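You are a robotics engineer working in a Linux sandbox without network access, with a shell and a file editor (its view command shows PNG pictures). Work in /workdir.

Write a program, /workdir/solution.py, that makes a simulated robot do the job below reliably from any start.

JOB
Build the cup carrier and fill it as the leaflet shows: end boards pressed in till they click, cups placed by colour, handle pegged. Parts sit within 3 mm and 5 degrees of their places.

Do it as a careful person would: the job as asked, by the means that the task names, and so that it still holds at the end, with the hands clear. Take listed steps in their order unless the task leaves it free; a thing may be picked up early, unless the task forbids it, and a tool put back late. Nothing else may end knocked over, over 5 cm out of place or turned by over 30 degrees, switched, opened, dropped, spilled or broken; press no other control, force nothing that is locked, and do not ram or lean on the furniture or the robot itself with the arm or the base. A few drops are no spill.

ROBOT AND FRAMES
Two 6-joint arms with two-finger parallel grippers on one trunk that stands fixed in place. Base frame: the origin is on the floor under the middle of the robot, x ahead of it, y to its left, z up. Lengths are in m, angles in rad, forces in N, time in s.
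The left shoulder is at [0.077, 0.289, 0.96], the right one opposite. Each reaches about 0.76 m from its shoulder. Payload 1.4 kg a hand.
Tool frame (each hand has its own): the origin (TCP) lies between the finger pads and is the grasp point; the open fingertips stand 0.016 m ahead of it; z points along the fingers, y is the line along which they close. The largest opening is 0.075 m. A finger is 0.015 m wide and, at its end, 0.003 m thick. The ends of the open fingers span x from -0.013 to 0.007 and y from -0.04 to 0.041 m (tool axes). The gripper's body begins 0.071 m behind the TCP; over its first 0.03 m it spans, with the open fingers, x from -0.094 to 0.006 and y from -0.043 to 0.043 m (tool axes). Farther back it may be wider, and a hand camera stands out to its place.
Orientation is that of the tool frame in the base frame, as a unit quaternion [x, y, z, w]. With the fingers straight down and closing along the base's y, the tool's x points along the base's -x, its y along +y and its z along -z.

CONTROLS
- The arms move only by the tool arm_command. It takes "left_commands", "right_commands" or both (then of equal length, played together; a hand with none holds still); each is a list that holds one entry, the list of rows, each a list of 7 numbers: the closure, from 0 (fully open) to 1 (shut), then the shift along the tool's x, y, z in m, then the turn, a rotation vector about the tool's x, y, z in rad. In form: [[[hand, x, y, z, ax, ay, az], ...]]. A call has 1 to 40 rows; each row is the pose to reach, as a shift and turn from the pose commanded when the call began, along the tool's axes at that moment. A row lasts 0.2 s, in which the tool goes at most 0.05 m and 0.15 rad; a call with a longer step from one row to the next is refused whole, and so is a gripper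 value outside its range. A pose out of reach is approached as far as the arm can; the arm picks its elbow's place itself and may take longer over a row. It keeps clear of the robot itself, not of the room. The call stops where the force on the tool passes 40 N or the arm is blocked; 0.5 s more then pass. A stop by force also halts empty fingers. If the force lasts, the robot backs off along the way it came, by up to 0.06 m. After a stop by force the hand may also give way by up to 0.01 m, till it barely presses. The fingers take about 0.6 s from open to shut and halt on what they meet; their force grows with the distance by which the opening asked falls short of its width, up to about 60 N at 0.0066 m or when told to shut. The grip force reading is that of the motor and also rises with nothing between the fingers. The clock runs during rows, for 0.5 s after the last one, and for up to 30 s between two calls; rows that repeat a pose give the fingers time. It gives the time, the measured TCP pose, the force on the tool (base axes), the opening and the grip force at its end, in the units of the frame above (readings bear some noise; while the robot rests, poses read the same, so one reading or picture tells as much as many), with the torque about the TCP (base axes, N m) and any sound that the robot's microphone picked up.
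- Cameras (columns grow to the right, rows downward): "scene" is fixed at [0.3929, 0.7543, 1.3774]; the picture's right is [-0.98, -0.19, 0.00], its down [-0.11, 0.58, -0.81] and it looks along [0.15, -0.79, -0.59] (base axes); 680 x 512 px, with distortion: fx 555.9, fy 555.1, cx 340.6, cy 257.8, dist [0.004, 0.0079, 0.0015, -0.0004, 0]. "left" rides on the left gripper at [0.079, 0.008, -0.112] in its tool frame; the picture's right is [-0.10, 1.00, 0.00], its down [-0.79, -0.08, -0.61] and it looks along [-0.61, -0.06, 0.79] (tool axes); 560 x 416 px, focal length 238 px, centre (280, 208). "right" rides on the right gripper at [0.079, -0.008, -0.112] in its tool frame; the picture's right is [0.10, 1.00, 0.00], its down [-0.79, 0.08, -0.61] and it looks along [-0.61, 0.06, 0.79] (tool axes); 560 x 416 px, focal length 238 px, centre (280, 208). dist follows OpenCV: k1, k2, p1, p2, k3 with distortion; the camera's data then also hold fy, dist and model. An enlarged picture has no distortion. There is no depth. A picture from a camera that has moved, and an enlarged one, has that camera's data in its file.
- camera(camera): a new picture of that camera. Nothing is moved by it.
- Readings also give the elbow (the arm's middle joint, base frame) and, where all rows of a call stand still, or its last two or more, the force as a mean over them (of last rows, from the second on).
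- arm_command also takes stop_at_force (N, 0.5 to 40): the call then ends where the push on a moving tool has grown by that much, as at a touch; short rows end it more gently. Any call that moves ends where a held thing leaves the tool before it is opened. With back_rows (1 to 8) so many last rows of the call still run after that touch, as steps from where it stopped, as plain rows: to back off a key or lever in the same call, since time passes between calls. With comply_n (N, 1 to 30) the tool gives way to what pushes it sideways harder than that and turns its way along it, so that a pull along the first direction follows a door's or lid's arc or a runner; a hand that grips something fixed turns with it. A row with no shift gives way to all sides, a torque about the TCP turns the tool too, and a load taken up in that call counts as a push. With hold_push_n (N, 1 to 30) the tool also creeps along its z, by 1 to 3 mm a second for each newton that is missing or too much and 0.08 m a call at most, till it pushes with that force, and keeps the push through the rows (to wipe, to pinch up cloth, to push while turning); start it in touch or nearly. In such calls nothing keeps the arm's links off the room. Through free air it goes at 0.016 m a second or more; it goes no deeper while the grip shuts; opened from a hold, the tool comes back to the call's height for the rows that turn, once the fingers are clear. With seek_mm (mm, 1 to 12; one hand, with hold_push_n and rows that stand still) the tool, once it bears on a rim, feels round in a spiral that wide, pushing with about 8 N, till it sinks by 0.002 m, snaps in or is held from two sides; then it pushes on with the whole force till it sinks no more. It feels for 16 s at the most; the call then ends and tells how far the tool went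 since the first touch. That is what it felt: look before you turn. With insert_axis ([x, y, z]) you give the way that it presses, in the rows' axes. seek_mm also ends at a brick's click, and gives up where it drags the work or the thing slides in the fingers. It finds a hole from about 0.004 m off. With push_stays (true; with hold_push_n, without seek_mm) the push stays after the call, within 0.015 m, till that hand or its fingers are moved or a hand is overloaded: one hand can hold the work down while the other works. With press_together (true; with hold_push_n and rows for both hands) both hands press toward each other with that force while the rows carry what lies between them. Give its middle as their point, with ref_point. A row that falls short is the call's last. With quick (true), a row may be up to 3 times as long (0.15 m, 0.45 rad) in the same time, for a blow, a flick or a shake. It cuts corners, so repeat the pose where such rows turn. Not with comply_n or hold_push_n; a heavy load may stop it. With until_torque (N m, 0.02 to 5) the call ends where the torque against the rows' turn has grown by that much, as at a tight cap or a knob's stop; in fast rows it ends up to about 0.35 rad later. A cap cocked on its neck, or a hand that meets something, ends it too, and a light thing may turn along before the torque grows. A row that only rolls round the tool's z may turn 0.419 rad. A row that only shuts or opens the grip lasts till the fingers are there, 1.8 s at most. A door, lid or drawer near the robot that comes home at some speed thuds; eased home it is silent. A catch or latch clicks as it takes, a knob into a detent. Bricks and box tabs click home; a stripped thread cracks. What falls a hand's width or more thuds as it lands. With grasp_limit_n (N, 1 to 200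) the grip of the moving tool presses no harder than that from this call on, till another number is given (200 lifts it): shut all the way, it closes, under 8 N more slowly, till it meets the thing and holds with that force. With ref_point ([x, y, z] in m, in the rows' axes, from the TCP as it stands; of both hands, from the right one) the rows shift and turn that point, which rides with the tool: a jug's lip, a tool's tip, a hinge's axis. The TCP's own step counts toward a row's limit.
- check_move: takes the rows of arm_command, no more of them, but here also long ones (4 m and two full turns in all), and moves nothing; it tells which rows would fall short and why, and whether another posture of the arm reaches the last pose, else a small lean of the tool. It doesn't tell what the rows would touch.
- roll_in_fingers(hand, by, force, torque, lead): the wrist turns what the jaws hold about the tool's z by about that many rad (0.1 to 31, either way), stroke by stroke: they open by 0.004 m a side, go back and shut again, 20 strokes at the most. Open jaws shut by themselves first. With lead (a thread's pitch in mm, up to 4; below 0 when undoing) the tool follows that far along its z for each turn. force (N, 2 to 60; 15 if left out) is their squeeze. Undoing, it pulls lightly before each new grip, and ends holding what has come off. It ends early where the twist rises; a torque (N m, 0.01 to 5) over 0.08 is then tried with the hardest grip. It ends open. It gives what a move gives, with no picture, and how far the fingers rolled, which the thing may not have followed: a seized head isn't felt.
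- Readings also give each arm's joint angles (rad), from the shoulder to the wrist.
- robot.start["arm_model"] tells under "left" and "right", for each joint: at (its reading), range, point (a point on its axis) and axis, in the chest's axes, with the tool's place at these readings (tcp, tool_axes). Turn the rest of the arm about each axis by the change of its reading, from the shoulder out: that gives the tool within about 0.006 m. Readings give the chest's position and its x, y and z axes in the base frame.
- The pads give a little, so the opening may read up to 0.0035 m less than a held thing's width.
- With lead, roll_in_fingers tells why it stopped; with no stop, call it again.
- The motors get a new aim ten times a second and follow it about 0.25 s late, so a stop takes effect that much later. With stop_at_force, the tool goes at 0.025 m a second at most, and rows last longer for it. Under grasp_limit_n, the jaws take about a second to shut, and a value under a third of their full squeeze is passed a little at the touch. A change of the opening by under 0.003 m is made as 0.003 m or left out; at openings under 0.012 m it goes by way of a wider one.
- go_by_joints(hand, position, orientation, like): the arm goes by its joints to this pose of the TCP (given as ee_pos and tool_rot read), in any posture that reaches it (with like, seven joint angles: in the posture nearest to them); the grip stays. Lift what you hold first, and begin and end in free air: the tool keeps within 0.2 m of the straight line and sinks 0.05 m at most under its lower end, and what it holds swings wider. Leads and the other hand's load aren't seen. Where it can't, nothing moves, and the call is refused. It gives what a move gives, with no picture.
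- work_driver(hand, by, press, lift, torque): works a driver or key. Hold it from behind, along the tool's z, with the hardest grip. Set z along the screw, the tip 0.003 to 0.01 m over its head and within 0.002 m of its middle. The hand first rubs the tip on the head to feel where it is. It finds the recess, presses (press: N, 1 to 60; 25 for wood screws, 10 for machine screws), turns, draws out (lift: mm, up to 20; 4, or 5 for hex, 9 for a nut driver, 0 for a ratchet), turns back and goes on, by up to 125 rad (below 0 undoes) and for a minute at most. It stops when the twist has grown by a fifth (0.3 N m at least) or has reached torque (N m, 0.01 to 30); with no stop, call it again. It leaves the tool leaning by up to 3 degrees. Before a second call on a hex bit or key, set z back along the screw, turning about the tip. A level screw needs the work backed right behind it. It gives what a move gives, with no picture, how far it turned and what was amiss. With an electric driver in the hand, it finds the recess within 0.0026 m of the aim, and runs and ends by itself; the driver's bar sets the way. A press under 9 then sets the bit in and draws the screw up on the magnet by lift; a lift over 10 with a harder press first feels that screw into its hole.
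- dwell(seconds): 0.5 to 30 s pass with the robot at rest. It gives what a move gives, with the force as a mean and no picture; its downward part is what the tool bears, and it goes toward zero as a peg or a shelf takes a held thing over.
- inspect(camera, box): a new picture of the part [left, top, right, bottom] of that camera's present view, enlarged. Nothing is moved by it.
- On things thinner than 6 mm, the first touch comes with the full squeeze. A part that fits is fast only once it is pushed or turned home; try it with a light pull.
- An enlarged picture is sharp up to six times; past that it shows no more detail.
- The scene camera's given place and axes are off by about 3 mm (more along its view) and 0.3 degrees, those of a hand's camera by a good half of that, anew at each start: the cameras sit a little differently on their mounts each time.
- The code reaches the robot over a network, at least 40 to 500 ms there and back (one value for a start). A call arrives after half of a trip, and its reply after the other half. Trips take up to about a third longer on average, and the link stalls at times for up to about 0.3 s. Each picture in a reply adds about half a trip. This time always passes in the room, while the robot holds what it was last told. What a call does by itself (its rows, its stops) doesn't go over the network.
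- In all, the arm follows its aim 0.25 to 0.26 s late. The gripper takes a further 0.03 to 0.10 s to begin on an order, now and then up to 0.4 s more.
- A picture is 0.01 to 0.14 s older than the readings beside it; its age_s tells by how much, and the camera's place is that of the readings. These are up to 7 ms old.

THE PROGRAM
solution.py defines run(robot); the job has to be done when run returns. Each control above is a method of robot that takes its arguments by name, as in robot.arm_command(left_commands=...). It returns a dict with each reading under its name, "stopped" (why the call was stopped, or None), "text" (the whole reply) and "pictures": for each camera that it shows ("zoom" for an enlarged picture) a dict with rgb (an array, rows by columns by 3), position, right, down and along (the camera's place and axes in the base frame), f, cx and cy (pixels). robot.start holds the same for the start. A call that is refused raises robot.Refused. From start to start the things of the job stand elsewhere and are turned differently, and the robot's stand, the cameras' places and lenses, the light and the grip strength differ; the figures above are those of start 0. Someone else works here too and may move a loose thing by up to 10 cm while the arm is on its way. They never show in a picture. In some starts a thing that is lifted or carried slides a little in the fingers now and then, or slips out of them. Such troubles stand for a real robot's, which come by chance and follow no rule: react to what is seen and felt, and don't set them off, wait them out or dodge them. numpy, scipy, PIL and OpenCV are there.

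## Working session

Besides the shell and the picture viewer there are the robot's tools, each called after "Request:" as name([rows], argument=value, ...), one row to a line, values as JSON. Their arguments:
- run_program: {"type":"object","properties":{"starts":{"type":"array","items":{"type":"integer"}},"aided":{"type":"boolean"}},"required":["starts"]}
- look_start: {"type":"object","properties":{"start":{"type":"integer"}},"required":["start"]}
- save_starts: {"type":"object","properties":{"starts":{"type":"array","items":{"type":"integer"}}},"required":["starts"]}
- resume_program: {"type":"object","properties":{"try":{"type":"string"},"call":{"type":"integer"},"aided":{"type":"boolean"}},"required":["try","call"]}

Start 0 reads:
time_s: 0.0
left_ee_pos: [0.3169, 0.0998, 0.948]
left_tool_rot: [0.003, 1.0, -0.003, -0.002]
left_ft_force: [-0.9, 0.7, -0.3]
left_ft_torque: [0.03, -0.03, -0.03]
left_grip_width: 0.0751
left_gripper_force: 0.1
left_joint angles: [0.585, 0.349, 0.0, 1.541, 1.251, 1.564, 0.579]
left_elbow: [0.1521, 0.2391, 1.2079]
right_ee_pos: [0.2521, -0.4788, 1.0129]
right_tool_rot: [0.002, 1.0, -0.008, 0.0]
right_ft_force: [0.8, -0.5, 0.2]
right_ft_torque: [-0.01, 0.0, 0.0]
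right_grip_width: 0.0751
right_gripper_force: 0.1
right_joint angles: [-0.642, 0.089, 0.0, 1.602, 1.442, 1.583, -0.635]
right_elbow: [0.0949, -0.3262, 1.2231]
chest position: [-0.0001, 0.0, 0.96]
chest axes: [[1.0, 0.0, 0.0], [0.0, 1.0, 0.0], [0.0, 0.0, 1.0]]
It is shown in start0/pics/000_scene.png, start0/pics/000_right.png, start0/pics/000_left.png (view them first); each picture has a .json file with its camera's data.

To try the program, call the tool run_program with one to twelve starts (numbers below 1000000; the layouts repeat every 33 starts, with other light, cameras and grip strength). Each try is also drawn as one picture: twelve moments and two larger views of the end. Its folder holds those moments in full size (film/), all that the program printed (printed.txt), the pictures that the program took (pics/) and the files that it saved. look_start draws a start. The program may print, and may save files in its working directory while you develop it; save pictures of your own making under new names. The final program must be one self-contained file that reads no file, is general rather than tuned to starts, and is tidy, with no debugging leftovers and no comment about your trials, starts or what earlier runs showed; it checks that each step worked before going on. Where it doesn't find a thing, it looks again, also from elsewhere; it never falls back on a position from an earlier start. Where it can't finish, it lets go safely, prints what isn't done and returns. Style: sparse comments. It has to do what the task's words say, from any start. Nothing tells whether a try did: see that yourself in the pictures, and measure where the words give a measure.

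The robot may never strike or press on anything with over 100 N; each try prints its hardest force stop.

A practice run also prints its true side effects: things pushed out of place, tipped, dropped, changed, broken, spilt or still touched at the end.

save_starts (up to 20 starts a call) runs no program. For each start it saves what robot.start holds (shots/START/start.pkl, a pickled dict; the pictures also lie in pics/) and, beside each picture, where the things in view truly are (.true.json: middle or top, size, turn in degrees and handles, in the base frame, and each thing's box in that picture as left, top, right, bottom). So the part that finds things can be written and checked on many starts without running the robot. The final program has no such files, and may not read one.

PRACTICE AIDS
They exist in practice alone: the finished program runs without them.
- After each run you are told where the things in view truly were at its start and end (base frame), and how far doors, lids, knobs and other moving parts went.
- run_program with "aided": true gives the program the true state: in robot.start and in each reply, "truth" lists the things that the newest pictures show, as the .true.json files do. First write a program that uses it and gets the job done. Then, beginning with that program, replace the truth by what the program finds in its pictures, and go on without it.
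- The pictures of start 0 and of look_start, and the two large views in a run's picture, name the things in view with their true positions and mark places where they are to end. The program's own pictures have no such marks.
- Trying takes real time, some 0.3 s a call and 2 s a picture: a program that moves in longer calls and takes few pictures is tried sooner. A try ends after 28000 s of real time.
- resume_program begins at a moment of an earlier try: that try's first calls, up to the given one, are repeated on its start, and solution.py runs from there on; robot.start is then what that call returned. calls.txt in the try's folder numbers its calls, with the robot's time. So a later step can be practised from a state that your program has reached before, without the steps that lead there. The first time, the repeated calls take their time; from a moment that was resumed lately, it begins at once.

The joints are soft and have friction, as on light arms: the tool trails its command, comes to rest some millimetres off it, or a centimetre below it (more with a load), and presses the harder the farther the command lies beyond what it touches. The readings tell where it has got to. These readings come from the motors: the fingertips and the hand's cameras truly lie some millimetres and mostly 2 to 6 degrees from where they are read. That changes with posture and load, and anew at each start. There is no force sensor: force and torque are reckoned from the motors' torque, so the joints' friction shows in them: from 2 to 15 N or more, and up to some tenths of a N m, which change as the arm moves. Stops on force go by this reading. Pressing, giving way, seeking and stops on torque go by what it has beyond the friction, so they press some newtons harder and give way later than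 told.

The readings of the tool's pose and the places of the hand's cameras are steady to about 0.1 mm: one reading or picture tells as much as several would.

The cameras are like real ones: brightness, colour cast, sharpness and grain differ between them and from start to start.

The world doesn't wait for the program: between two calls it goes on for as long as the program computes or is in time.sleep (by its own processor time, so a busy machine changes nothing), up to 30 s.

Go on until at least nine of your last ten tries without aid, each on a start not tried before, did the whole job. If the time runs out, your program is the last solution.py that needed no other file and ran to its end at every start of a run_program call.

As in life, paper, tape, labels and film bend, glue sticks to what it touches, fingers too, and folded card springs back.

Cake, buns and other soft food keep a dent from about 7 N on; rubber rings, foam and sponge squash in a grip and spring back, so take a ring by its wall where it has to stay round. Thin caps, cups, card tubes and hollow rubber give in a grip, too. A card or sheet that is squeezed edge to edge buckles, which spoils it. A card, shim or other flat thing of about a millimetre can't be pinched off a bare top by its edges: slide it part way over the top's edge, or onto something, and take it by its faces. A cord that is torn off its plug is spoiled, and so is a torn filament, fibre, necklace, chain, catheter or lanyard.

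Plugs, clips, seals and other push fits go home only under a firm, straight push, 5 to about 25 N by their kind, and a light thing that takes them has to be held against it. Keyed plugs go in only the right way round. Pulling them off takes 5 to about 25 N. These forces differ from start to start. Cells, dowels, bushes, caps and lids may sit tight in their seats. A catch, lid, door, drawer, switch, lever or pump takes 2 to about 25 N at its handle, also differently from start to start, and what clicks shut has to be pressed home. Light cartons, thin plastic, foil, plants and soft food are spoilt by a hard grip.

```bash
cd /workdir; ls -laR . | head -50; for f in start0/pics/*.json; do echo $f; cat $f; echo; done; nproc; free -g; python3 -c "import numpy, scipy, cv2, PIL, sys; print(sys.version, numpy.__version__, scipy.__version__, cv2.__version__, PIL.__version__)"
```

```text
.:
total 16
drwxr-xr-x  4 agent agent 4096 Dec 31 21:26 .
drwxr-xr-x 22 root  root  4096 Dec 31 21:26 ..
drwxr-xr-x  2 agent agent 4096 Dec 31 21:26 pics
drwxr-xr-x  3 agent agent 4096 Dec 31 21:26 start0

./pics:
total 8
drwxr-xr-x 2 agent agent 4096 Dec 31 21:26 .
drwxr-xr-x 4 agent agent 4096 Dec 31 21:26 ..

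./start0:
total 12
drwxr-xr-x 3 agent agent 4096 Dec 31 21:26 .
drwxr-xr-x 4 agent agent 4096 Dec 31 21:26 ..
drwxr-xr-x 2 agent agent 4096 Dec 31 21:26 pics

./start0/pics:
total 1088
drwxr-xr-x 2 agent agent   4096 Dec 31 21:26 .
drwxr-xr-x 3 agent agent   4096 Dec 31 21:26 ..
-rw-r--r-- 1 agent agent    200 Jan  1  1970 000_left.json
-rw-r--r-- 1 agent agent 350239 Jan  1  1970 000_left.png
-rw-r--r-- 1 agent agent    200 Jan  1  1970 000_right.json
-rw-r--r-- 1 agent agent 307502 Jan  1  1970 000_right.png
-rw-r--r-- 1 agent agent    275 Jan  1  1970 000_scene.json
-rw-r--r-- 1 agent agent 428131 Jan  1  1970 000_scene.png
start0/pics/000_left.json
{"position": [0.2389, 0.1087, 1.0608], "right": [0.1018, 0.9948, -0.0065], "down": [0.7891, -0.0768, 0.6095], "along": [0.6058, -0.0672, -0.7928], "f": 238.0, "cx": 280.0, "cy": 208.0, "age_s": 0.033}
start0/pics/000_right.json
{"position": [0.1736, -0.4845, 1.1254], "right": [-0.0928, 0.9956, -0.0165], "down": [0.7874, 0.0836, 0.6108], "along": [0.6094, 0.0437, -0.7916], "f": 238.0, "cx": 280.0, "cy": 208.0, "age_s": 0.027}
start0/pics/000_scene.json
{"position": [0.3929, 0.7543, 1.3774], "right": [-0.9823, -0.1875, 0.0], "down": [-0.1108, 0.5802, -0.8069], "along": [0.1513, -0.7926, -0.5907], "f": 555.9, "cx": 340.6, "cy": 257.8, "fy": 555.1, "dist": [0.004, 0.0079, 0.0015, -0.0004, 0], "model": "radial", "age_s": 0.08}
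2
               total        used        free      shared  buff/cache   available
Mem:               3           0           3           0           0           3
Swap:              0           0           0
3.13.15 (main, Aug  5 2026, 12:25:43) [GCC 15.3.0] 2.3.5 1.16.1 4.12.0 12.3.0
```

View /workdir/start0/pics/000_scene.png

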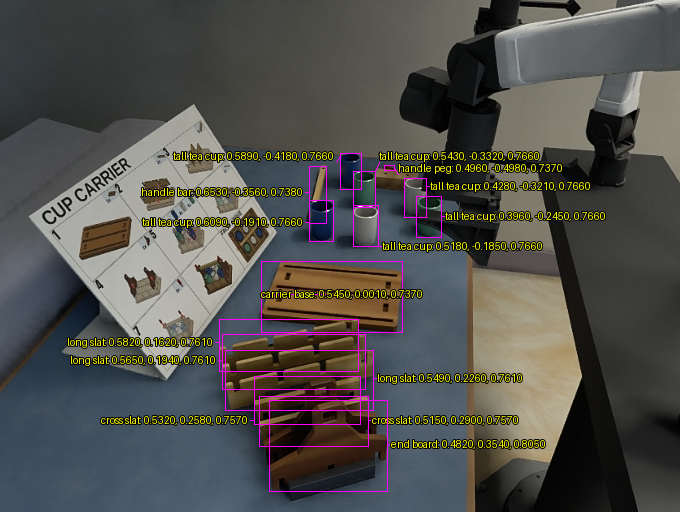

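View /workdir/start0/pics/000_right.png

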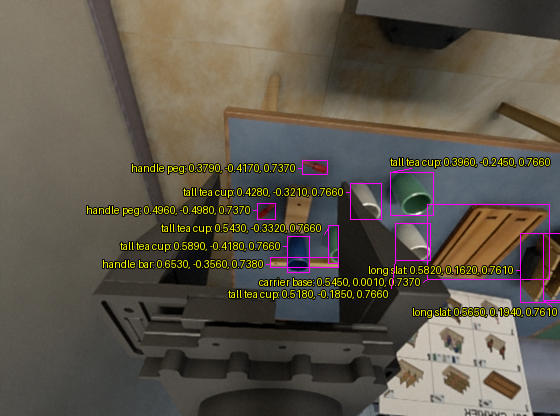

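View /workdir/start0/pics/000_left.png

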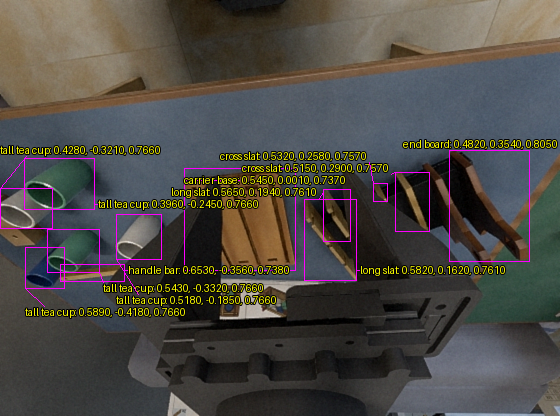

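Request:
save_starts(starts=[0,1,2,3,4,5,6,7,8,9,10,11,12,13,14,15,16,17,18,19])

```text
shots/0: start.pkl, pics/000_scene.true.json, pics/000_right.true.json, pics/000_left.true.json
shots/1: start.pkl, pics/000_scene.true.json, pics/000_right.true.json, pics/000_left.true.json
shots/2: start.pkl, pics/000_scene.true.json, pics/000_right.true.json, pics/000_left.true.json
shots/3: start.pkl, pics/000_scene.true.json, pics/000_right.true.json, pics/000_left.true.json
shots/4: start.pkl, pics/000_scene.true.json, pics/000_right.true.json, pics/000_left.true.json
shots/5: start.pkl, pics/000_scene.true.json, pics/000_right.true.json, pics/000_left.true.json
shots/6: start.pkl, pics/000_scene.true.json, pics/000_right.true.json, pics/000_left.true.json
shots/7: start.pkl, pics/000_scene.true.json, pics/000_right.true.json, pics/000_left.true.json
shots/8: start.pkl, pics/000_scene.true.json, pics/000_right.true.json, pics/000_left.true.json
shots/9: start.pkl, pics/000_scene.true.json, pics/000_right.true.json, pics/000_left.true.json
shots/10: start.pkl, pics/000_scene.true.json, pics/000_right.true.json, pics/000_left.true.json
shots/11: start.pkl, pics/000_scene.true.json, pics/000_right.true.json, pics/000_left.true.json
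shots/12: start.pkl, pics/000_scene.true.json, pics/000_right.true.json, pics/000_left.true.json
shots/13: start.pkl, pics/000_scene.true.json, pics/000_right.true.json, pics/000_left.true.json
shots/14: start.pkl, pics/000_scene.true.json, pics/000_right.true.json, pics/000_left.true.json
shots/15: start.pkl, pics/000_scene.true.json, pics/000_right.true.json, pics/000_left.true.json
shots/16: start.pkl, pics/000_scene.true.json, pics/000_right.true.json, pics/000_left.true.json
shots/17: start.pkl, pics/000_scene.true.json, pics/000_right.true.json, pics/000_left.true.json
shots/18: start.pkl, pics/000_scene.true.json, pics/000_right.true.json, pics/000_left.true.json
shots/19: start.pkl, pics/000_scene.true.json, pics/000_right.true.json, pics/000_left.true.json
```

Request:
look_start(start=1)

```text
time_s: 0.0
left_ee_pos: [0.27, 0.4516, 0.9783]
left_tool_rot: [-0.003, 1.0, 0.007, 0.0]
left_ft_force: [1.4, -0.2, -0.5]
left_ft_torque: [0.01, 0.02, 0.01]
left_grip_width: 0.0749
left_gripper_force: 0.0
left_joint angles: [-0.532, 0.084, 0.0, 1.745, 1.306, 1.583, -0.525]
left_elbow: [0.0962, 0.3209, 1.223]
right_ee_pos: [0.3169, -0.5383, 0.9492]
right_tool_rot: [0.002, 1.0, -0.008, 0.003]
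right_ft_force: [-0.2, 0.3, 0.3]
right_ft_torque: [0.03, -0.04, 0.01]
right_grip_width: 0.0749
right_gripper_force: 0.1
right_joint angles: [-0.665, 0.424, 0.0, 1.429, 1.274, 1.581, -0.663]
right_elbow: [0.161, -0.3789, 1.2009]
chest position: [-0.0002, 0.0002, 0.96]
chest axes: [[1.0, 0.0, 0.0], [0.0, 1.0, 0.0], [0.0, 0.0, 1.0]]
pictures: runs/002_start1/pics/000_scene.png, runs/002_start1/pics/000_right.png, runs/002_start1/pics/000_left.png
```

```bash
cd /workdir; ls -R shots/0 runs | head -40; for f in shots/0/pics/*.true.json; do echo $f; cat $f; echo; done; python3 -c "
import pickle
d=pickle.load(open('shots/0/start.pkl','rb'))
for k,v in d.items():
    if k=='pictures':
        for c,p in v.items(): print(c,{kk:(vv if kk!='rgb' else vv.shape) for kk,vv in p.items()})
    else: print(k,v)
"
```

```text
runs:
002_start1

runs/002_start1:
pics

runs/002_start1/pics:
000_left.json
000_left.png
000_right.json
000_right.png
000_scene.json
000_scene.png

shots/0:
pics
start.pkl

shots/0/pics:
000_left.json
000_left.png
000_left.true.json
000_right.json
000_right.png
000_right.true.json
000_scene.json
000_scene.png
000_scene.true.json
shots/0/pics/000_left.true.json
{"time_s": 0.0, "things": [{"name": "carrier base", "centre": [0.545, 0.001, 0.737], "size": [0.232, 0.154, 0.014], "yaw": 2.0, "tilt": 0, "foot_top_z": [0.73, 0.744], "box": [184, 168, 295, 270]}, {"name": "long slat", "centre": [0.549, 0.226, 0.761], "size": [0.214, 0.006, 0.05], "yaw": 28.0, "tilt": 0, "foot_top_z": [0.736, 0.786]}, {"name": "long slat", "centre": [0.565, 0.194, 0.761], "size": [0.214, 0.006, 0.05], "yaw": 28.0, "tilt": 0, "foot_top_z": [0.736, 0.786], "box": [323, 189, 350, 241]}, {"name": "long slat", "centre": [0.582, 0.162, 0.761], "size": [0.214, 0.006, 0.05], "yaw": 28.0, "tilt":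 0, "foot_top_z": [0.736, 0.786], "box": [304, 199, 356, 280]}, {"name": "cross slat", "centre": [0.515, 0.29, 0.757], "size": [0.008, 0.148, 0.042], "yaw": -62.0, "tilt": 0, "foot_top_z": [0.736, 0.778], "box": [395, 172, 429, 231]}, {"name": "cross slat", "centre": [0.532, 0.258, 0.757], "size": [0.008, 0.148, 0.042], "yaw": -62.0, "tilt": 0, "foot_top_z": [0.736, 0.778], "box": [373, 183, 387, 201]}, {"name": "tall tea cup", "centre": [0.396, -0.245, 0.766], "size": [0.049, 0.048, 0.072], "yaw": -97.0, "tilt": 0, "foot_top_z": [0.73, 0.802], "box": [24, 158, 94, 209]}, {"name": "tall tea cup", "centre": [0.543, -0.332, 0.766], "size": [0.049, 0.048, 0.072], "yaw": 21.0, "tilt": 0, "foot_top_z": [0.73, 0.802], "box": [47, 229, 99, 272]}, {"name": "tall tea cup", "centre": [0.428, -0.321, 0.766], "size": [0.049, 0.048, 0.072], "yaw": 84.0, "tilt": 0, "foot_top_z": [0.73, 0.802], "box": [0, 188, 52, 228]}, {"name": "tall tea cup", "centre": [0.518, -0.185, 0.766], "size": [0.049, 0.048, 0.072], "yaw": -84.0, "tilt": 0, "foot_top_z": [0.73, 0.802], "box": [116, 214, 161, 259]}, {"name": "tall tea cup", "centre": [0.609, -0.191, 0.766], "size": [0.049, 0.048, 0.072], "yaw": -4.0, "tilt": 0, "foot_top_z": [0.73, 0.802]}, {"name": "tall tea cup", "centre": [0.589, -0.418, 0.766], "size": [0.049, 0.048, 0.072], "yaw": -80.0, "tilt": 0, "foot_top_z": [0.73, 0.802], "box": [25, 247, 64, 288]}, {"name": "handle bar", "centre": [0.653, -0.356, 0.738], "size": [0.244, 0.014, 0.016], "yaw": -84.0, "tilt": 0, "foot_top_z": [0.73, 0.746], "box": [60, 264, 124, 281]}, {"name": "handle peg", "centre": [0.379, -0.417, 0.737], "size": [0.014, 0.014, 0.049], "yaw": 164.0, "tilt": 90, "foot_top_z": [0.73, 0.744]}, {"name": "handle peg", "centre": [0.496, -0.498, 0.737], "size": [0.014, 0.014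, 0.049], "yaw": -126.0, "tilt": 90, "foot_top_z": [0.727, 0.747]}, {"name": "end board", "centre": [0.482, 0.354, 0.805], "size": [0.008, 0.148, 0.138], "yaw": -62.0, "tilt": 0, "foot_top_z": [0.736, 0.874], "box": [449, 150, 529, 261]}]}
shots/0/pics/000_right.true.json
{"time_s": 0.0, "things": [{"name": "carrier base", "centre": [0.545, 0.001, 0.737], "size": [0.232, 0.154, 0.014], "yaw": 2.0, "tilt": 0, "foot_top_z": [0.73, 0.744], "box": [427, 204, 549, 279]}, {"name": "long slat", "centre": [0.549, 0.226, 0.761], "size": [0.214, 0.006, 0.05], "yaw": 28.0, "tilt": 0, "foot_top_z": [0.736, 0.786]}, {"name": "long slat", "centre": [0.565, 0.194, 0.761], "size": [0.214, 0.006, 0.05], "yaw": 28.0, "tilt": 0, "foot_top_z": [0.736, 0.786], "box": [543, 233, 560, 300]}, {"name": "long slat", "centre": [0.582, 0.162, 0.761], "size": [0.214, 0.006, 0.05], "yaw": 28.0, "tilt": 0, "foot_top_z": [0.736, 0.786], "box": [520, 233, 560, 302]}, {"name": "cross slat", "centre": [0.515, 0.29, 0.757], "size": [0.008, 0.148, 0.042], "yaw": -62.0, "tilt": 0, "foot_top_z": [0.736, 0.778]}, {"name": "cross slat", "centre": [0.532, 0.258, 0.757], "size": [0.008, 0.148, 0.042], "yaw": -62.0, "tilt": 0, "foot_top_z": [0.736, 0.778]}, {"name": "tall tea cup", "centre": [0.396, -0.245, 0.766], "size": [0.049, 0.048, 0.072], "yaw": -97.0, "tilt": 0, "foot_top_z": [0.73, 0.802], "box": [390, 172, 433, 215]}, {"name": "tall tea cup", "centre": [0.543, -0.332, 0.766], "size": [0.049, 0.048, 0.072], "yaw": 21.0, "tilt": 0, "foot_top_z": [0.73, 0.802], "box": [328, 225, 338, 263]}, {"name": "tall tea cup", "centre": [0.428, -0.321, 0.766], "size": [0.049, 0.048, 0.072], "yaw": 84.0, "tilt": 0, "foot_top_z": [0.73, 0.802], "box": [350, 183, 381, 219]}, {"name": "tall tea cup", "centre": [0.518, -0.185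, 0.766], "size": [0.049, 0.048, 0.072], "yaw": -84.0, "tilt": 0, "foot_top_z": [0.73, 0.802], "box": [395, 223, 430, 260]}, {"name": "tall tea cup", "centre": [0.609, -0.191, 0.766], "size": [0.049, 0.048, 0.072], "yaw": -4.0, "tilt": 0, "foot_top_z": [0.73, 0.802]}, {"name": "tall tea cup", "centre": [0.589, -0.418, 0.766], "size": [0.049, 0.048, 0.072], "yaw": -80.0, "tilt": 0, "foot_top_z": [0.73, 0.802], "box": [287, 236, 309, 272]}, {"name": "handle bar", "centre": [0.653, -0.356, 0.738], "size": [0.244, 0.014, 0.016], "yaw": -84.0, "tilt": 0, "foot_top_z": [0.73, 0.746], "box": [270, 257, 338, 267]}, {"name": "handle peg", "centre": [0.379, -0.417, 0.737], "size": [0.014, 0.014, 0.049], "yaw": 164.0, "tilt": 90, "foot_top_z": [0.73, 0.744], "box": [302, 160, 327, 174]}, {"name": "handle peg", "centre": [0.496, -0.498, 0.737], "size": [0.014, 0.014, 0.049], "yaw": -126.0, "tilt": 90, "foot_top_z": [0.727, 0.747], "box": [257, 203, 275, 219]}, {"name": "end board", "centre": [0.482, 0.354, 0.805], "size": [0.008, 0.148, 0.138], "yaw": -62.0, "tilt": 0, "foot_top_z": [0.736, 0.874]}]}
shots/0/pics/000_scene.true.json
{"time_s": 0.0, "things": [{"name": "carrier base", "centre": [0.545, 0.001, 0.737], "size": [0.232, 0.154, 0.014], "yaw": 2.0, "tilt": 0, "foot_top_z": [0.73, 0.744], "box": [261, 261, 402, 332]}, {"name": "long slat", "centre": [0.549, 0.226, 0.761], "size": [0.214, 0.006, 0.05], "yaw": 28.0, "tilt": 0, "foot_top_z": [0.736, 0.786], "box": [225, 350, 373, 410]}, {"name": "long slat", "centre": [0.565, 0.194, 0.761], "size": [0.214, 0.006, 0.05], "yaw": 28.0, "tilt": 0, "foot_top_z": [0.736, 0.786], "box": [222, 334, 365, 389]}, {"name": "long slat", "centre": [0.582, 0.162, 0.761], "size": [0.214, 0.006, 0.05], "yaw": 28.0, "tilt": 0, "foot_top_z": [0.736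, 0.786], "box": [219, 319, 358, 371]}, {"name": "cross slat", "centre": [0.515, 0.29, 0.757], "size": [0.008, 0.148, 0.042], "yaw": -62.0, "tilt": 0, "foot_top_z": [0.736, 0.778], "box": [259, 396, 368, 446]}, {"name": "cross slat", "centre": [0.532, 0.258, 0.757], "size": [0.008, 0.148, 0.042], "yaw": -62.0, "tilt": 0, "foot_top_z": [0.736, 0.778], "box": [254, 376, 360, 424]}, {"name": "tall tea cup", "centre": [0.396, -0.245, 0.766], "size": [0.049, 0.048, 0.072], "yaw": -97.0, "tilt": 0, "foot_top_z": [0.73, 0.802], "box": [416, 196, 441, 237]}, {"name": "tall tea cup", "centre": [0.543, -0.332, 0.766], "size": [0.049, 0.048, 0.072], "yaw": 21.0, "tilt": 0, "foot_top_z": [0.73, 0.802], "box": [353, 171, 375, 207]}, {"name": "tall tea cup", "centre": [0.428, -0.321, 0.766], "size": [0.049, 0.048, 0.072], "yaw": 84.0, "tilt": 0, "foot_top_z": [0.73, 0.802], "box": [404, 178, 426, 217]}, {"name": "tall tea cup", "centre": [0.518, -0.185, 0.766], "size": [0.049, 0.048, 0.072], "yaw": -84.0, "tilt": 0, "foot_top_z": [0.73, 0.802], "box": [353, 205, 378, 246]}, {"name": "tall tea cup", "centre": [0.609, -0.191, 0.766], "size": [0.049, 0.048, 0.072], "yaw": -4.0, "tilt": 0, "foot_top_z": [0.73, 0.802], "box": [309, 200, 333, 241]}, {"name": "tall tea cup", "centre": [0.589, -0.418, 0.766], "size": [0.049, 0.048, 0.072], "yaw": -80.0, "tilt": 0, "foot_top_z": [0.73, 0.802], "box": [340, 153, 361, 189]}, {"name": "handle bar", "centre": [0.653, -0.356, 0.738], "size": [0.244, 0.014, 0.016], "yaw": -84.0, "tilt": 0, "foot_top_z": [0.73, 0.746], "box": [309, 166, 326, 223]}, {"name": "handle peg", "centre": [0.379, -0.417, 0.737], "size": [0.014, 0.014, 0.049], "yaw": 164.0, "tilt": 90, "foot_top_z": [0.73, 0.744]}, {"name": "handle peg", "centre": [0.496, -0.498, 0.737], "size":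 [0.014, 0.014, 0.049], "yaw": -126.0, "tilt": 90, "foot_top_z": [0.727, 0.747], "box": [384, 165, 394, 170]}, {"name": "end board", "centre": [0.482, 0.354, 0.805], "size": [0.008, 0.148, 0.138], "yaw": -62.0, "tilt": 0, "foot_top_z": [0.736, 0.874], "box": [269, 400, 387, 491]}]}
stopped None
text time_s: 0.0
left_ee_pos: [0.3169, 0.0998, 0.948]
left_tool_rot: [0.003, 1.0, -0.003, -0.002]
left_ft_force: [-0.9, 0.7, -0.3]
left_ft_torque: [0.03, -0.03, -0.03]
left_grip_width: 0.0751
left_gripper_force: 0.1
left_joint angles: [0.585, 0.349, 0.0, 1.541, 1.251, 1.564, 0.579]
left_elbow: [0.1521, 0.2391, 1.2079]
right_ee_pos: [0.2521, -0.4788, 1.0129]
right_tool_rot: [0.002, 1.0, -0.008, 0.0]
right_ft_force: [0.8, -0.5, 0.2]
right_ft_torque: [-0.01, 0.0, 0.0]
right_grip_width: 0.0751
right_gripper_force: 0.1
right_joint angles: [-0.642, 0.089, 0.0, 1.602, 1.442, 1.583, -0.635]
right_elbow: [0.0949, -0.3262, 1.2231]
chest position: [-0.0001, 0.0, 0.96]
chest axes: [[1.0, 0.0, 0.0], [0.0, 1.0, 0.0], [0.0, 0.0, 1.0]]
time_s 0.0
left_ee_pos [0.3169, 0.0998, 0.948]
left_tool_rot [0.003, 1.0, -0.003, -0.002]
left_ft_force [-0.9, 0.7, -0.3]
left_ft_torque [0.03, -0.03, -0.03]
left_grip_width 0.0751
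left_gripper_force 0.1
left_joint angles [0.585, 0.349, 0.0, 1.541, 1.251, 1.564, 0.579]
left_elbow [0.1521, 0.2391, 1.2079]
right_ee_pos [0.2521, -0.4788, 1.0129]
right_tool_rot [0.002, 1.0, -0.008, 0.0]
right_ft_force [0.8, -0.5, 0.2]
right_ft_torque [-0.01, 0.0, 0.0]
right_grip_width 0.0751
right_gripper_force 0.1
right_joint angles [-0.642, 0.089, 0.0, 1.602, 1.442, 1.583, -0.635]
right_elbow [0.0949, -0.3262, 1.2231]
chest position [-0.0001, 0.0, 0.96]
chest axes [[1.0, 0.0, 0.0], [0.0, 1.0, 0.0], [0.0, 0.0, 1.0]]
scene {'position': array([0.3929, 0.7543, 1.3774]), 'right': array([-0.9823, -0.1875,  0.    ]), 'down': array([-0.1108,  0.5802, -0.8069]), 'along': array([ 0.1513, -0.7926, -0.5907]), 'f': 555.9, 'cx': 340.6, 'cy': 257.8, 'fy': 555.1, 'dist': array([ 0.004 ,  0.0079,  0.0015, -0.0004,  0.    ]), 'model': 'radial', 'age_s': 0.08, 'rgb': (512, 680, 3)}
right {'position': array([ 0.1736, -0.4845,  1.1254]), 'right': array([-0.0928,  0.9956, -0.0165]), 'down': array([0.7874, 0.0836, 0.6108]), 'along': array([ 0.6094,  0.0437, -0.7916]), 'f': 238.0, 'cx': 280.0, 'cy': 208.0, 'age_s': 0.027, 'rgb': (416, 560, 3)}
left {'position': array([0.2389, 0.1087, 1.0608]), 'right': array([ 0.1018,  0.9948, -0.0065]), 'down': array([ 0.7891, -0.0768,  0.6095]), 'along': array([ 0.6058, -0.0672, -0.7928]), 'f': 238.0, 'cx': 280.0, 'cy': 208.0, 'age_s': 0.033, 'rgb': (416, 560, 3)}
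arm_model {'left': {'at': [0.58469, 0.34872, 0.0, 1.5413, 1.25175, 1.56434, 0.57875], 'range': [[-2.58309, 3.01942], [-1.53589, 2.05949], [0.0, 0.0], [0.03491, 3.05433], [-1.53589, 1.53589], [0.03491, 3.10669], [-2.05949, 2.05949]], 'point': [[0.06, 0.3, -0.0409], [0.0767, 0.2889, 0.0], [0.0767, 0.2889, 0.0], [0.1519, 0.2391, 0.2481], [0.3616, 0.1003, 0.2282], [0.3945, 0.0786, 0.1542], [0.3614, 0.1002, 0.1189]], 'axis': [[0.0, 0.0, -1.0], [0.552, 0.8339, 0.0], [0.0, 0.0, 0.0], [0.552, 0.8339, 0.0], [0.552, 0.8339, 0.0], [0.8339, -0.552, -0.0002], [0.0037, 0.0053, 1.0]], 'slides': [False, False, False, False, False, False, False], 'tcp': [0.3169, 0.0998, -0.012], 'tool_axes': [[-1.0, 0.006, 0.0037], [0.006, 1.0, -0.0053], [-0.0037, -0.0053, -1.0]]}, 'right': {'at': [-0.64211, 0.08936, 0.0, 1.60204, 1.44077, 1.58319, -0.63617], 'range': [[-2.58309, 3.01942], [-1.53589, 2.05949], [0.0, 0.0], [0.03491, 3.05433], [-1.53589, 1.53589], [0.03491, 3.10669], [-2.05949, 2.05949]], 'point': [[0.06, -0.3, -0.0409], [0.076, -0.312, 0.0], [0.076, -0.312, 0.0], [0.0949, -0.3261, 0.2629], [0.2954, -0.476, 0.2931], [0.3276, -0.5001, 0.2194], [0.296, -0.477, 0.1838]], 'axis': [[0.0, 0.0, 1.0], [0.5989, 0.8008, 0.0], [0.0, 0.0, 0.0], [0.5989, 0.8008, 0.0], [0.5989, 0.8008, 0.0], [-0.8008, 0.5989, -0.0095], [0.0001, -0.0156, -0.9999]], 'slides': [False, False, False, False, False, False, False], 'tcp': [0.252, -0.4788, 0.0528], 'tool_axes': [[-1.0, 0.0061, -0.0002], [0.0061, 0.9999, -0.0156], [0.0001, -0.0156, -0.9999]]}}
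```

View /workdir/runs/002_start1/pics/000_scene.png

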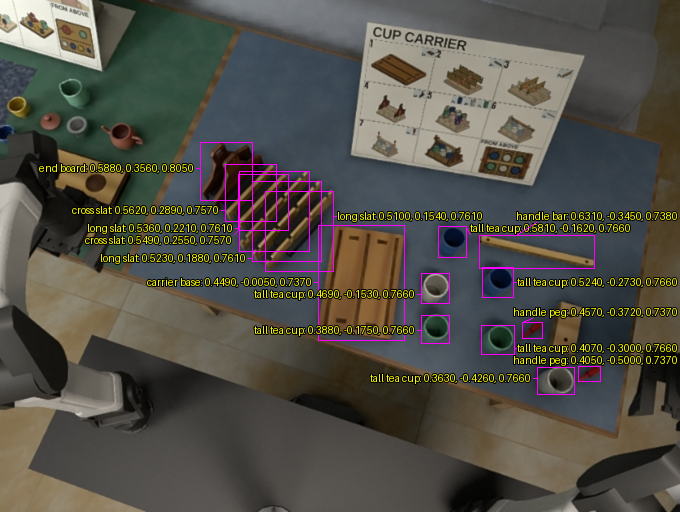

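Request:
save_starts(starts=[20,21,22,23,24,25,26,27,28,29,30,31,32])

```text
shots/20: start.pkl, pics/000_scene.true.json, pics/000_right.true.json, pics/000_left.true.json
shots/21: start.pkl, pics/000_scene.true.json, pics/000_right.true.json, pics/000_left.true.json
shots/22: start.pkl, pics/000_scene.true.json, pics/000_right.true.json, pics/000_left.true.json
shots/23: start.pkl, pics/000_scene.true.json, pics/000_right.true.json, pics/000_left.true.json
shots/24: start.pkl, pics/000_scene.true.json, pics/000_right.true.json, pics/000_left.true.json
shots/25: start.pkl, pics/000_scene.true.json, pics/000_right.true.json, pics/000_left.true.json
shots/26: start.pkl, pics/000_scene.true.json, pics/000_right.true.json, pics/000_left.true.json
shots/27: start.pkl, pics/000_scene.true.json, pics/000_right.true.json, pics/000_left.true.json
shots/28: start.pkl, pics/000_scene.true.json, pics/000_right.true.json, pics/000_left.true.json
shots/29: start.pkl, pics/000_scene.true.json, pics/000_right.true.json, pics/000_left.true.json
shots/30: start.pkl, pics/000_scene.true.json, pics/000_right.true.json, pics/000_left.true.json
shots/31: start.pkl, pics/000_scene.true.json, pics/000_right.true.json, pics/000_left.true.json
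shots/32: start.pkl, pics/000_scene.true.json, pics/000_right.true.json, pics/000_left.true.json
```

```bash
cd /workdir; mkdir -p dev/v; cat > dev/mont.py <<'E'
import pickle,cv2,numpy as np,sys,json
def load(s): return pickle.load(open(f'/workdir/shots/{s}/start.pkl','rb'))
if __name__=='__main__':
    for k in range(0,33,6):
        ims=[]
        for s in range(k,k+6):
            try: im=load(s)['pictures']['scene']['rgb'].copy()
            except Exception as e: im=np.zeros((512,680,3),np.uint8)
            cv2.putText(im,str(s),(5,25),0,0.9,(255,255,0),2)
            ims.append(im)
        M=np.vstack([np.hstack(ims[:3]),np.hstack(ims[3:])])
        cv2.imwrite(f'/workdir/dev/v/m{k}.png',M[...,::-1])
E
python3 dev/mont.py; python3 - <<'E'
import pickle,json,numpy as np
for s in range(33):
    try: d=pickle.load(open(f'/workdir/shots/{s}/start.pkl','rb'))
    except Exception as e: print(s,e); continue
    p=d['pictures']['scene']
    print(s,p['position'],p['along'],p['f'],p['rgb'].shape,p.get('dist'),p.get('model'),d['chest position'],d['left_ee_pos'],d['right_ee_pos'], d['pictures']['left']['f'])
E
```

```text
0 [0.3929 0.7543 1.3774] [ 0.1513 -0.7926 -0.5907] 555.9 (512, 680, 3) [ 0.004   0.0079  0.0015 -0.0004  0.    ] radial [-0.0001, 0.0, 0.96] [0.3169, 0.0998, 0.948] [0.2521, -0.4788, 1.0129] 238.0
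1 [ 0.1414 -0.0535  1.845 ] [ 0.2958  0.098  -0.9502] 540.3 (512, 680, 3) [ 0.004   0.0079  0.0015 -0.0004  0.    ] radial [-0.0002, 0.0002, 0.96] [0.27, 0.4516, 0.9783] [0.3169, -0.5383, 0.9492] 238.0
2 [-0.0744  1.1583  1.995 ] [ 0.3517 -0.6632 -0.6606] 685.7 (512, 680, 3) [ 0.004   0.0079  0.0015 -0.0004  0.    ] radial [-0.0001, -0.0001, 0.9598] [0.3123, 0.1197, 0.9945] [0.3047, -0.1341, 1.0074] 238.0
3 [0.1342 0.4916 1.698 ] [ 0.3257 -0.5228 -0.7878] 622.0 (512, 680, 3) [ 0.004   0.0079  0.0015 -0.0004  0.    ] radial [0.0001, -0.0, 0.9599] [0.3516, 0.4858, 0.9474] [0.2967, -0.5623, 0.9488] 238.0
4 [ 0.1931 -0.9106  1.8957] [ 0.2325  0.5569 -0.7973] 680.2 (512, 680, 3) [ 0.004   0.0079  0.0015 -0.0004  0.    ] radial [0.0001, -0.0001, 0.96] [0.28, 0.4406, 1.0068] [0.2901, -0.1649, 0.9804] 238.0
5 [0.2389 0.0043 1.8808] [ 0.2278 -0.0476 -0.9725] 506.2 (512, 680, 3) [ 0.004   0.0079  0.0015 -0.0004  0.    ] radial [0.0, 0.0, 0.9599] [0.2539, 0.4761, 1.0149] [0.2712, -0.4492, 0.9955] 238.0
6 [0.2158 0.768  1.3843] [ 0.2559 -0.7414 -0.6204] 503.2 (512, 680, 3) [ 0.004   0.0079  0.0015 -0.0004  0.    ] radial [0.0001, -0.0, 0.96] [0.3019, 0.139, 1.0043] [0.3645, -0.154, 0.948] 238.0
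7 [-0.1671  0.8184  2.1928] [ 0.3746 -0.4873 -0.7888] 685.7 (512, 680, 3) [ 0.004   0.0079  0.0015 -0.0004  0.    ] radial [-0.0001, -0.0, 0.9599] [0.3169, 0.1069, 0.9482] [0.3476, -0.1867, 0.9473] 238.0
8 [ 0.0018 -0.7637  1.1962] [ 0.5645  0.7068 -0.4264] 672.6 (512, 680, 3) [ 0.004   0.0079  0.0015 -0.0004  0.    ] radial [-0.0, -0.0002, 0.9599] [0.3569, 0.1669, 0.9477] [0.3176, -0.1022, 0.9785] 238.0
9 [-0.2191 -0.8413  2.3175] [ 0.3439  0.4235 -0.8381] 685.7 (512, 680, 3) [ 0.004   0.0079  0.0015 -0.0004  0.    ] radial [0.0, -0.0, 0.9601] [0.3089, 0.1269, 0.9478] [0.315, -0.1135, 0.987] 238.0
10 [0.1368 1.0566 2.2171] [ 0.2048 -0.5861 -0.7839] 685.7 (512, 680, 3) [ 0.004   0.0079  0.0015 -0.0004  0.    ] radial [0.0, 0.0002, 0.96] [0.2704, 0.4574, 1.0107] [0.2579, -0.4734, 0.9983] 238.0
11 [0.2718 0.5479 1.7246] [ 0.2555 -0.5224 -0.8135] 627.1 (512, 680, 3) [ 0.004   0.0079  0.0015 -0.0004  0.    ] radial [-0.0, -0.0001, 0.9601] [0.3471, 0.4981, 0.949] [0.2476, -0.4821, 1.0065] 238.0
12 [0.2475 0.6631 1.5179] [ 0.1733 -0.6273 -0.7593] 502.5 (512, 680, 3) [ 0.004   0.0079  0.0015 -0.0004  0.    ] radial [-0.0001, -0.0001, 0.9601] [0.3042, 0.1373, 0.9943] [0.2575, -0.086, 0.9977] 238.0
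13 [-0.8771  1.4246  2.0522] [ 0.5932 -0.6102 -0.5251] 685.7 (512, 680, 3) [ 0.004   0.0079  0.0015 -0.0004  0.    ] radial [0.0, -0.0, 0.9599] [0.2971, 0.5557, 0.9495] [0.3552, -0.4879, 0.9494] 238.0
14 [0.2129 0.9792 1.7353] [ 0.1897 -0.6866 -0.7018] 681.5 (512, 680, 3) [ 0.004   0.0079  0.0015 -0.0004  0.    ] radial [-0.0001, -0.0, 0.9601] [0.3066, 0.1304, 0.9714] [0.309, -0.1291, 1.0022] 238.0
15 [ 0.1654 -0.7204  1.3896] [ 0.4364  0.6427 -0.6297] 608.4 (512, 680, 3) [ 0.004   0.0079  0.0015 -0.0004  0.    ] radial [0.0, 0.0001, 0.9598] [0.3098, 0.1276, 0.9484] [0.378, -0.2248, 0.9474] 238.0
16 [ 0.4084 -0.8099  1.4449] [ 0.1391  0.729  -0.6702] 549.3 (512, 680, 3) [ 0.004   0.0079  0.0015 -0.0004  0.    ] radial [-0.0001, 0.0001, 0.9601] [0.3305, 0.5266, 0.9486] [0.2606, -0.4629, 0.9753] 238.0
17 [-0.3428 -0.9401  2.1936] [ 0.4293  0.4788 -0.7658] 685.7 (512, 680, 3) [ 0.004   0.0079  0.0015 -0.0004  0.    ] radial [-0.0, 0.0, 0.96] [0.2715, 0.4571, 0.9665] [0.256, -0.4702, 0.9792] 238.0
18 [-0.3935  0.7386  1.63  ] [ 0.5986 -0.4991 -0.6265] 685.7 (512, 680, 3) [ 0.004   0.0079  0.0015 -0.0004  0.    ] radial [0.0001, -0.0, 0.9601] [0.2951, 0.1603, 1.015] [0.3546, -0.4821, 0.9475] 238.0
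19 [0.1182 0.7032 1.9341] [ 0.2691 -0.4705 -0.8404] 685.7 (512, 680, 3) [ 0.004   0.0079  0.0015 -0.0004  0.    ] radial [-0.0, -0.0001, 0.9601] [0.3427, 0.2467, 0.9838] [0.2806, -0.4345, 0.9787] 238.0
20 [ 0.2518 -0.6794  1.4726] [ 0.2334  0.6491 -0.724 ] 503.5 (512, 680, 3) [ 0.004   0.0079  0.0015 -0.0004  0.    ] radial [-0.0001, -0.0001, 0.9602] [0.2988, 0.5554, 0.9501] [0.3206, -0.0871, 0.9485] 238.0
21 [-0.0763 -0.8669  2.1972] [ 0.3399  0.4736 -0.8125] 685.7 (512, 680, 3) [ 0.004   0.0079  0.0015 -0.0004  0.    ] radial [0.0001, 0.0001, 0.9601] [0.3141, 0.1114, 0.9762] [0.3636, -0.1525, 0.9481] 238.0
22 [-0.4206 -0.9137  2.0473] [ 0.4718  0.5312 -0.7037] 685.7 (512, 680, 3) [ 0.004   0.0079  0.0015 -0.0004  0.    ] radial [0.0001, 0.0, 0.96] [0.2471, 0.4823, 0.984] [0.2791, -0.4408, 1.0116] 238.0
23 [ 0.1721 -0.0166  1.8673] [ 0.2465  0.0749 -0.9662] 500.8 (512, 680, 3) [ 0.004   0.0079  0.0015 -0.0004  0.    ] radial [0.0001, 0.0, 0.9599] [0.2995, 0.5562, 0.9491] [0.2814, -0.4392, 1.0119] 238.0
24 [ 0.015  -0.9745  2.2734] [ 0.2325  0.4962 -0.8365] 685.7 (512, 680, 3) [ 0.004   0.0079  0.0015 -0.0004  0.    ] radial [0.0, -0.0, 0.96] [0.356, 0.168, 0.9477] [0.3057, -0.1362, 1.0132] 238.0
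25 [0.007  0.3949 1.6874] [ 0.4008 -0.3488 -0.8472] 522.4 (512, 680, 3) [ 0.004   0.0079  0.0015 -0.0004  0.    ] radial [0.0002, -0.0, 0.9599] [0.2558, 0.4754, 1.0075] [0.3378, -0.5101, 0.949] 238.0
26 [ 0.2739 -0.5635  1.7158] [ 0.2414  0.4433 -0.8633] 569.0 (512, 680, 3) [ 0.004   0.0079  0.0015 -0.0004  0.    ] radial [-0.0, -0.0001, 0.96] [0.3482, 0.498, 0.9484] [0.2468, -0.4817, 1.0014] 238.0
27 [-0.0831  1.2788  1.8183] [ 0.3544 -0.7518 -0.5561] 685.7 (512, 680, 3) [ 0.004   0.0079  0.0015 -0.0004  0.    ] radial [0.0001, -0.0, 0.9601] [0.3198, 0.1042, 0.9484] [0.3201, -0.5299, 0.9483] 238.0
28 [0.2257 0.7201 1.4999] [ 0.1192 -0.6787 -0.7246] 506.6 (512, 680, 3) [ 0.004   0.0079  0.0015 -0.0004  0.    ] radial [-0.0, -0.0001, 0.96] [0.3551, 0.1721, 0.948] [0.2545, -0.0956, 1.0162] 238.0
29 [ 0.1614 -0.7379  1.3779] [ 0.3808  0.6882 -0.6175] 558.6 (512, 680, 3) [ 0.004   0.0079  0.0015 -0.0004  0.    ] radial [-0.0, -0.0001, 0.9599] [0.316, 0.5346, 0.9487] [0.3099, -0.1262, 0.979] 238.0
30 [0.1311 0.5311 1.7012] [ 0.3497 -0.5209 -0.7787] 604.9 (512, 680, 3) [ 0.004   0.0079  0.0015 -0.0004  0.    ] radial [0.0, -0.0001, 0.96] [0.3288, 0.5207, 0.949] [0.2626, -0.4671, 1.0205] 238.0
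31 [ 0.3639 -0.8253  1.4392] [ 0.1439  0.7181 -0.6809] 493.5 (512, 680, 3) [ 0.004   0.0079  0.0015 -0.0004  0.    ] radial [-0.0002, -0.0001, 0.96] [0.3211, 0.5346, 0.9485] [0.2662, -0.4568, 0.9755] 238.0
32 [ 0.34   -0.6133  1.5673] [ 0.0918  0.5765 -0.8119] 488.0 (512, 680, 3) [ 0.004   0.0079  0.0015 -0.0004  0.    ] radial [-0.0001, -0.0002, 0.96] [0.3194, 0.1068, 0.9483] [0.2995, -0.1464, 0.9847] 238.0
```

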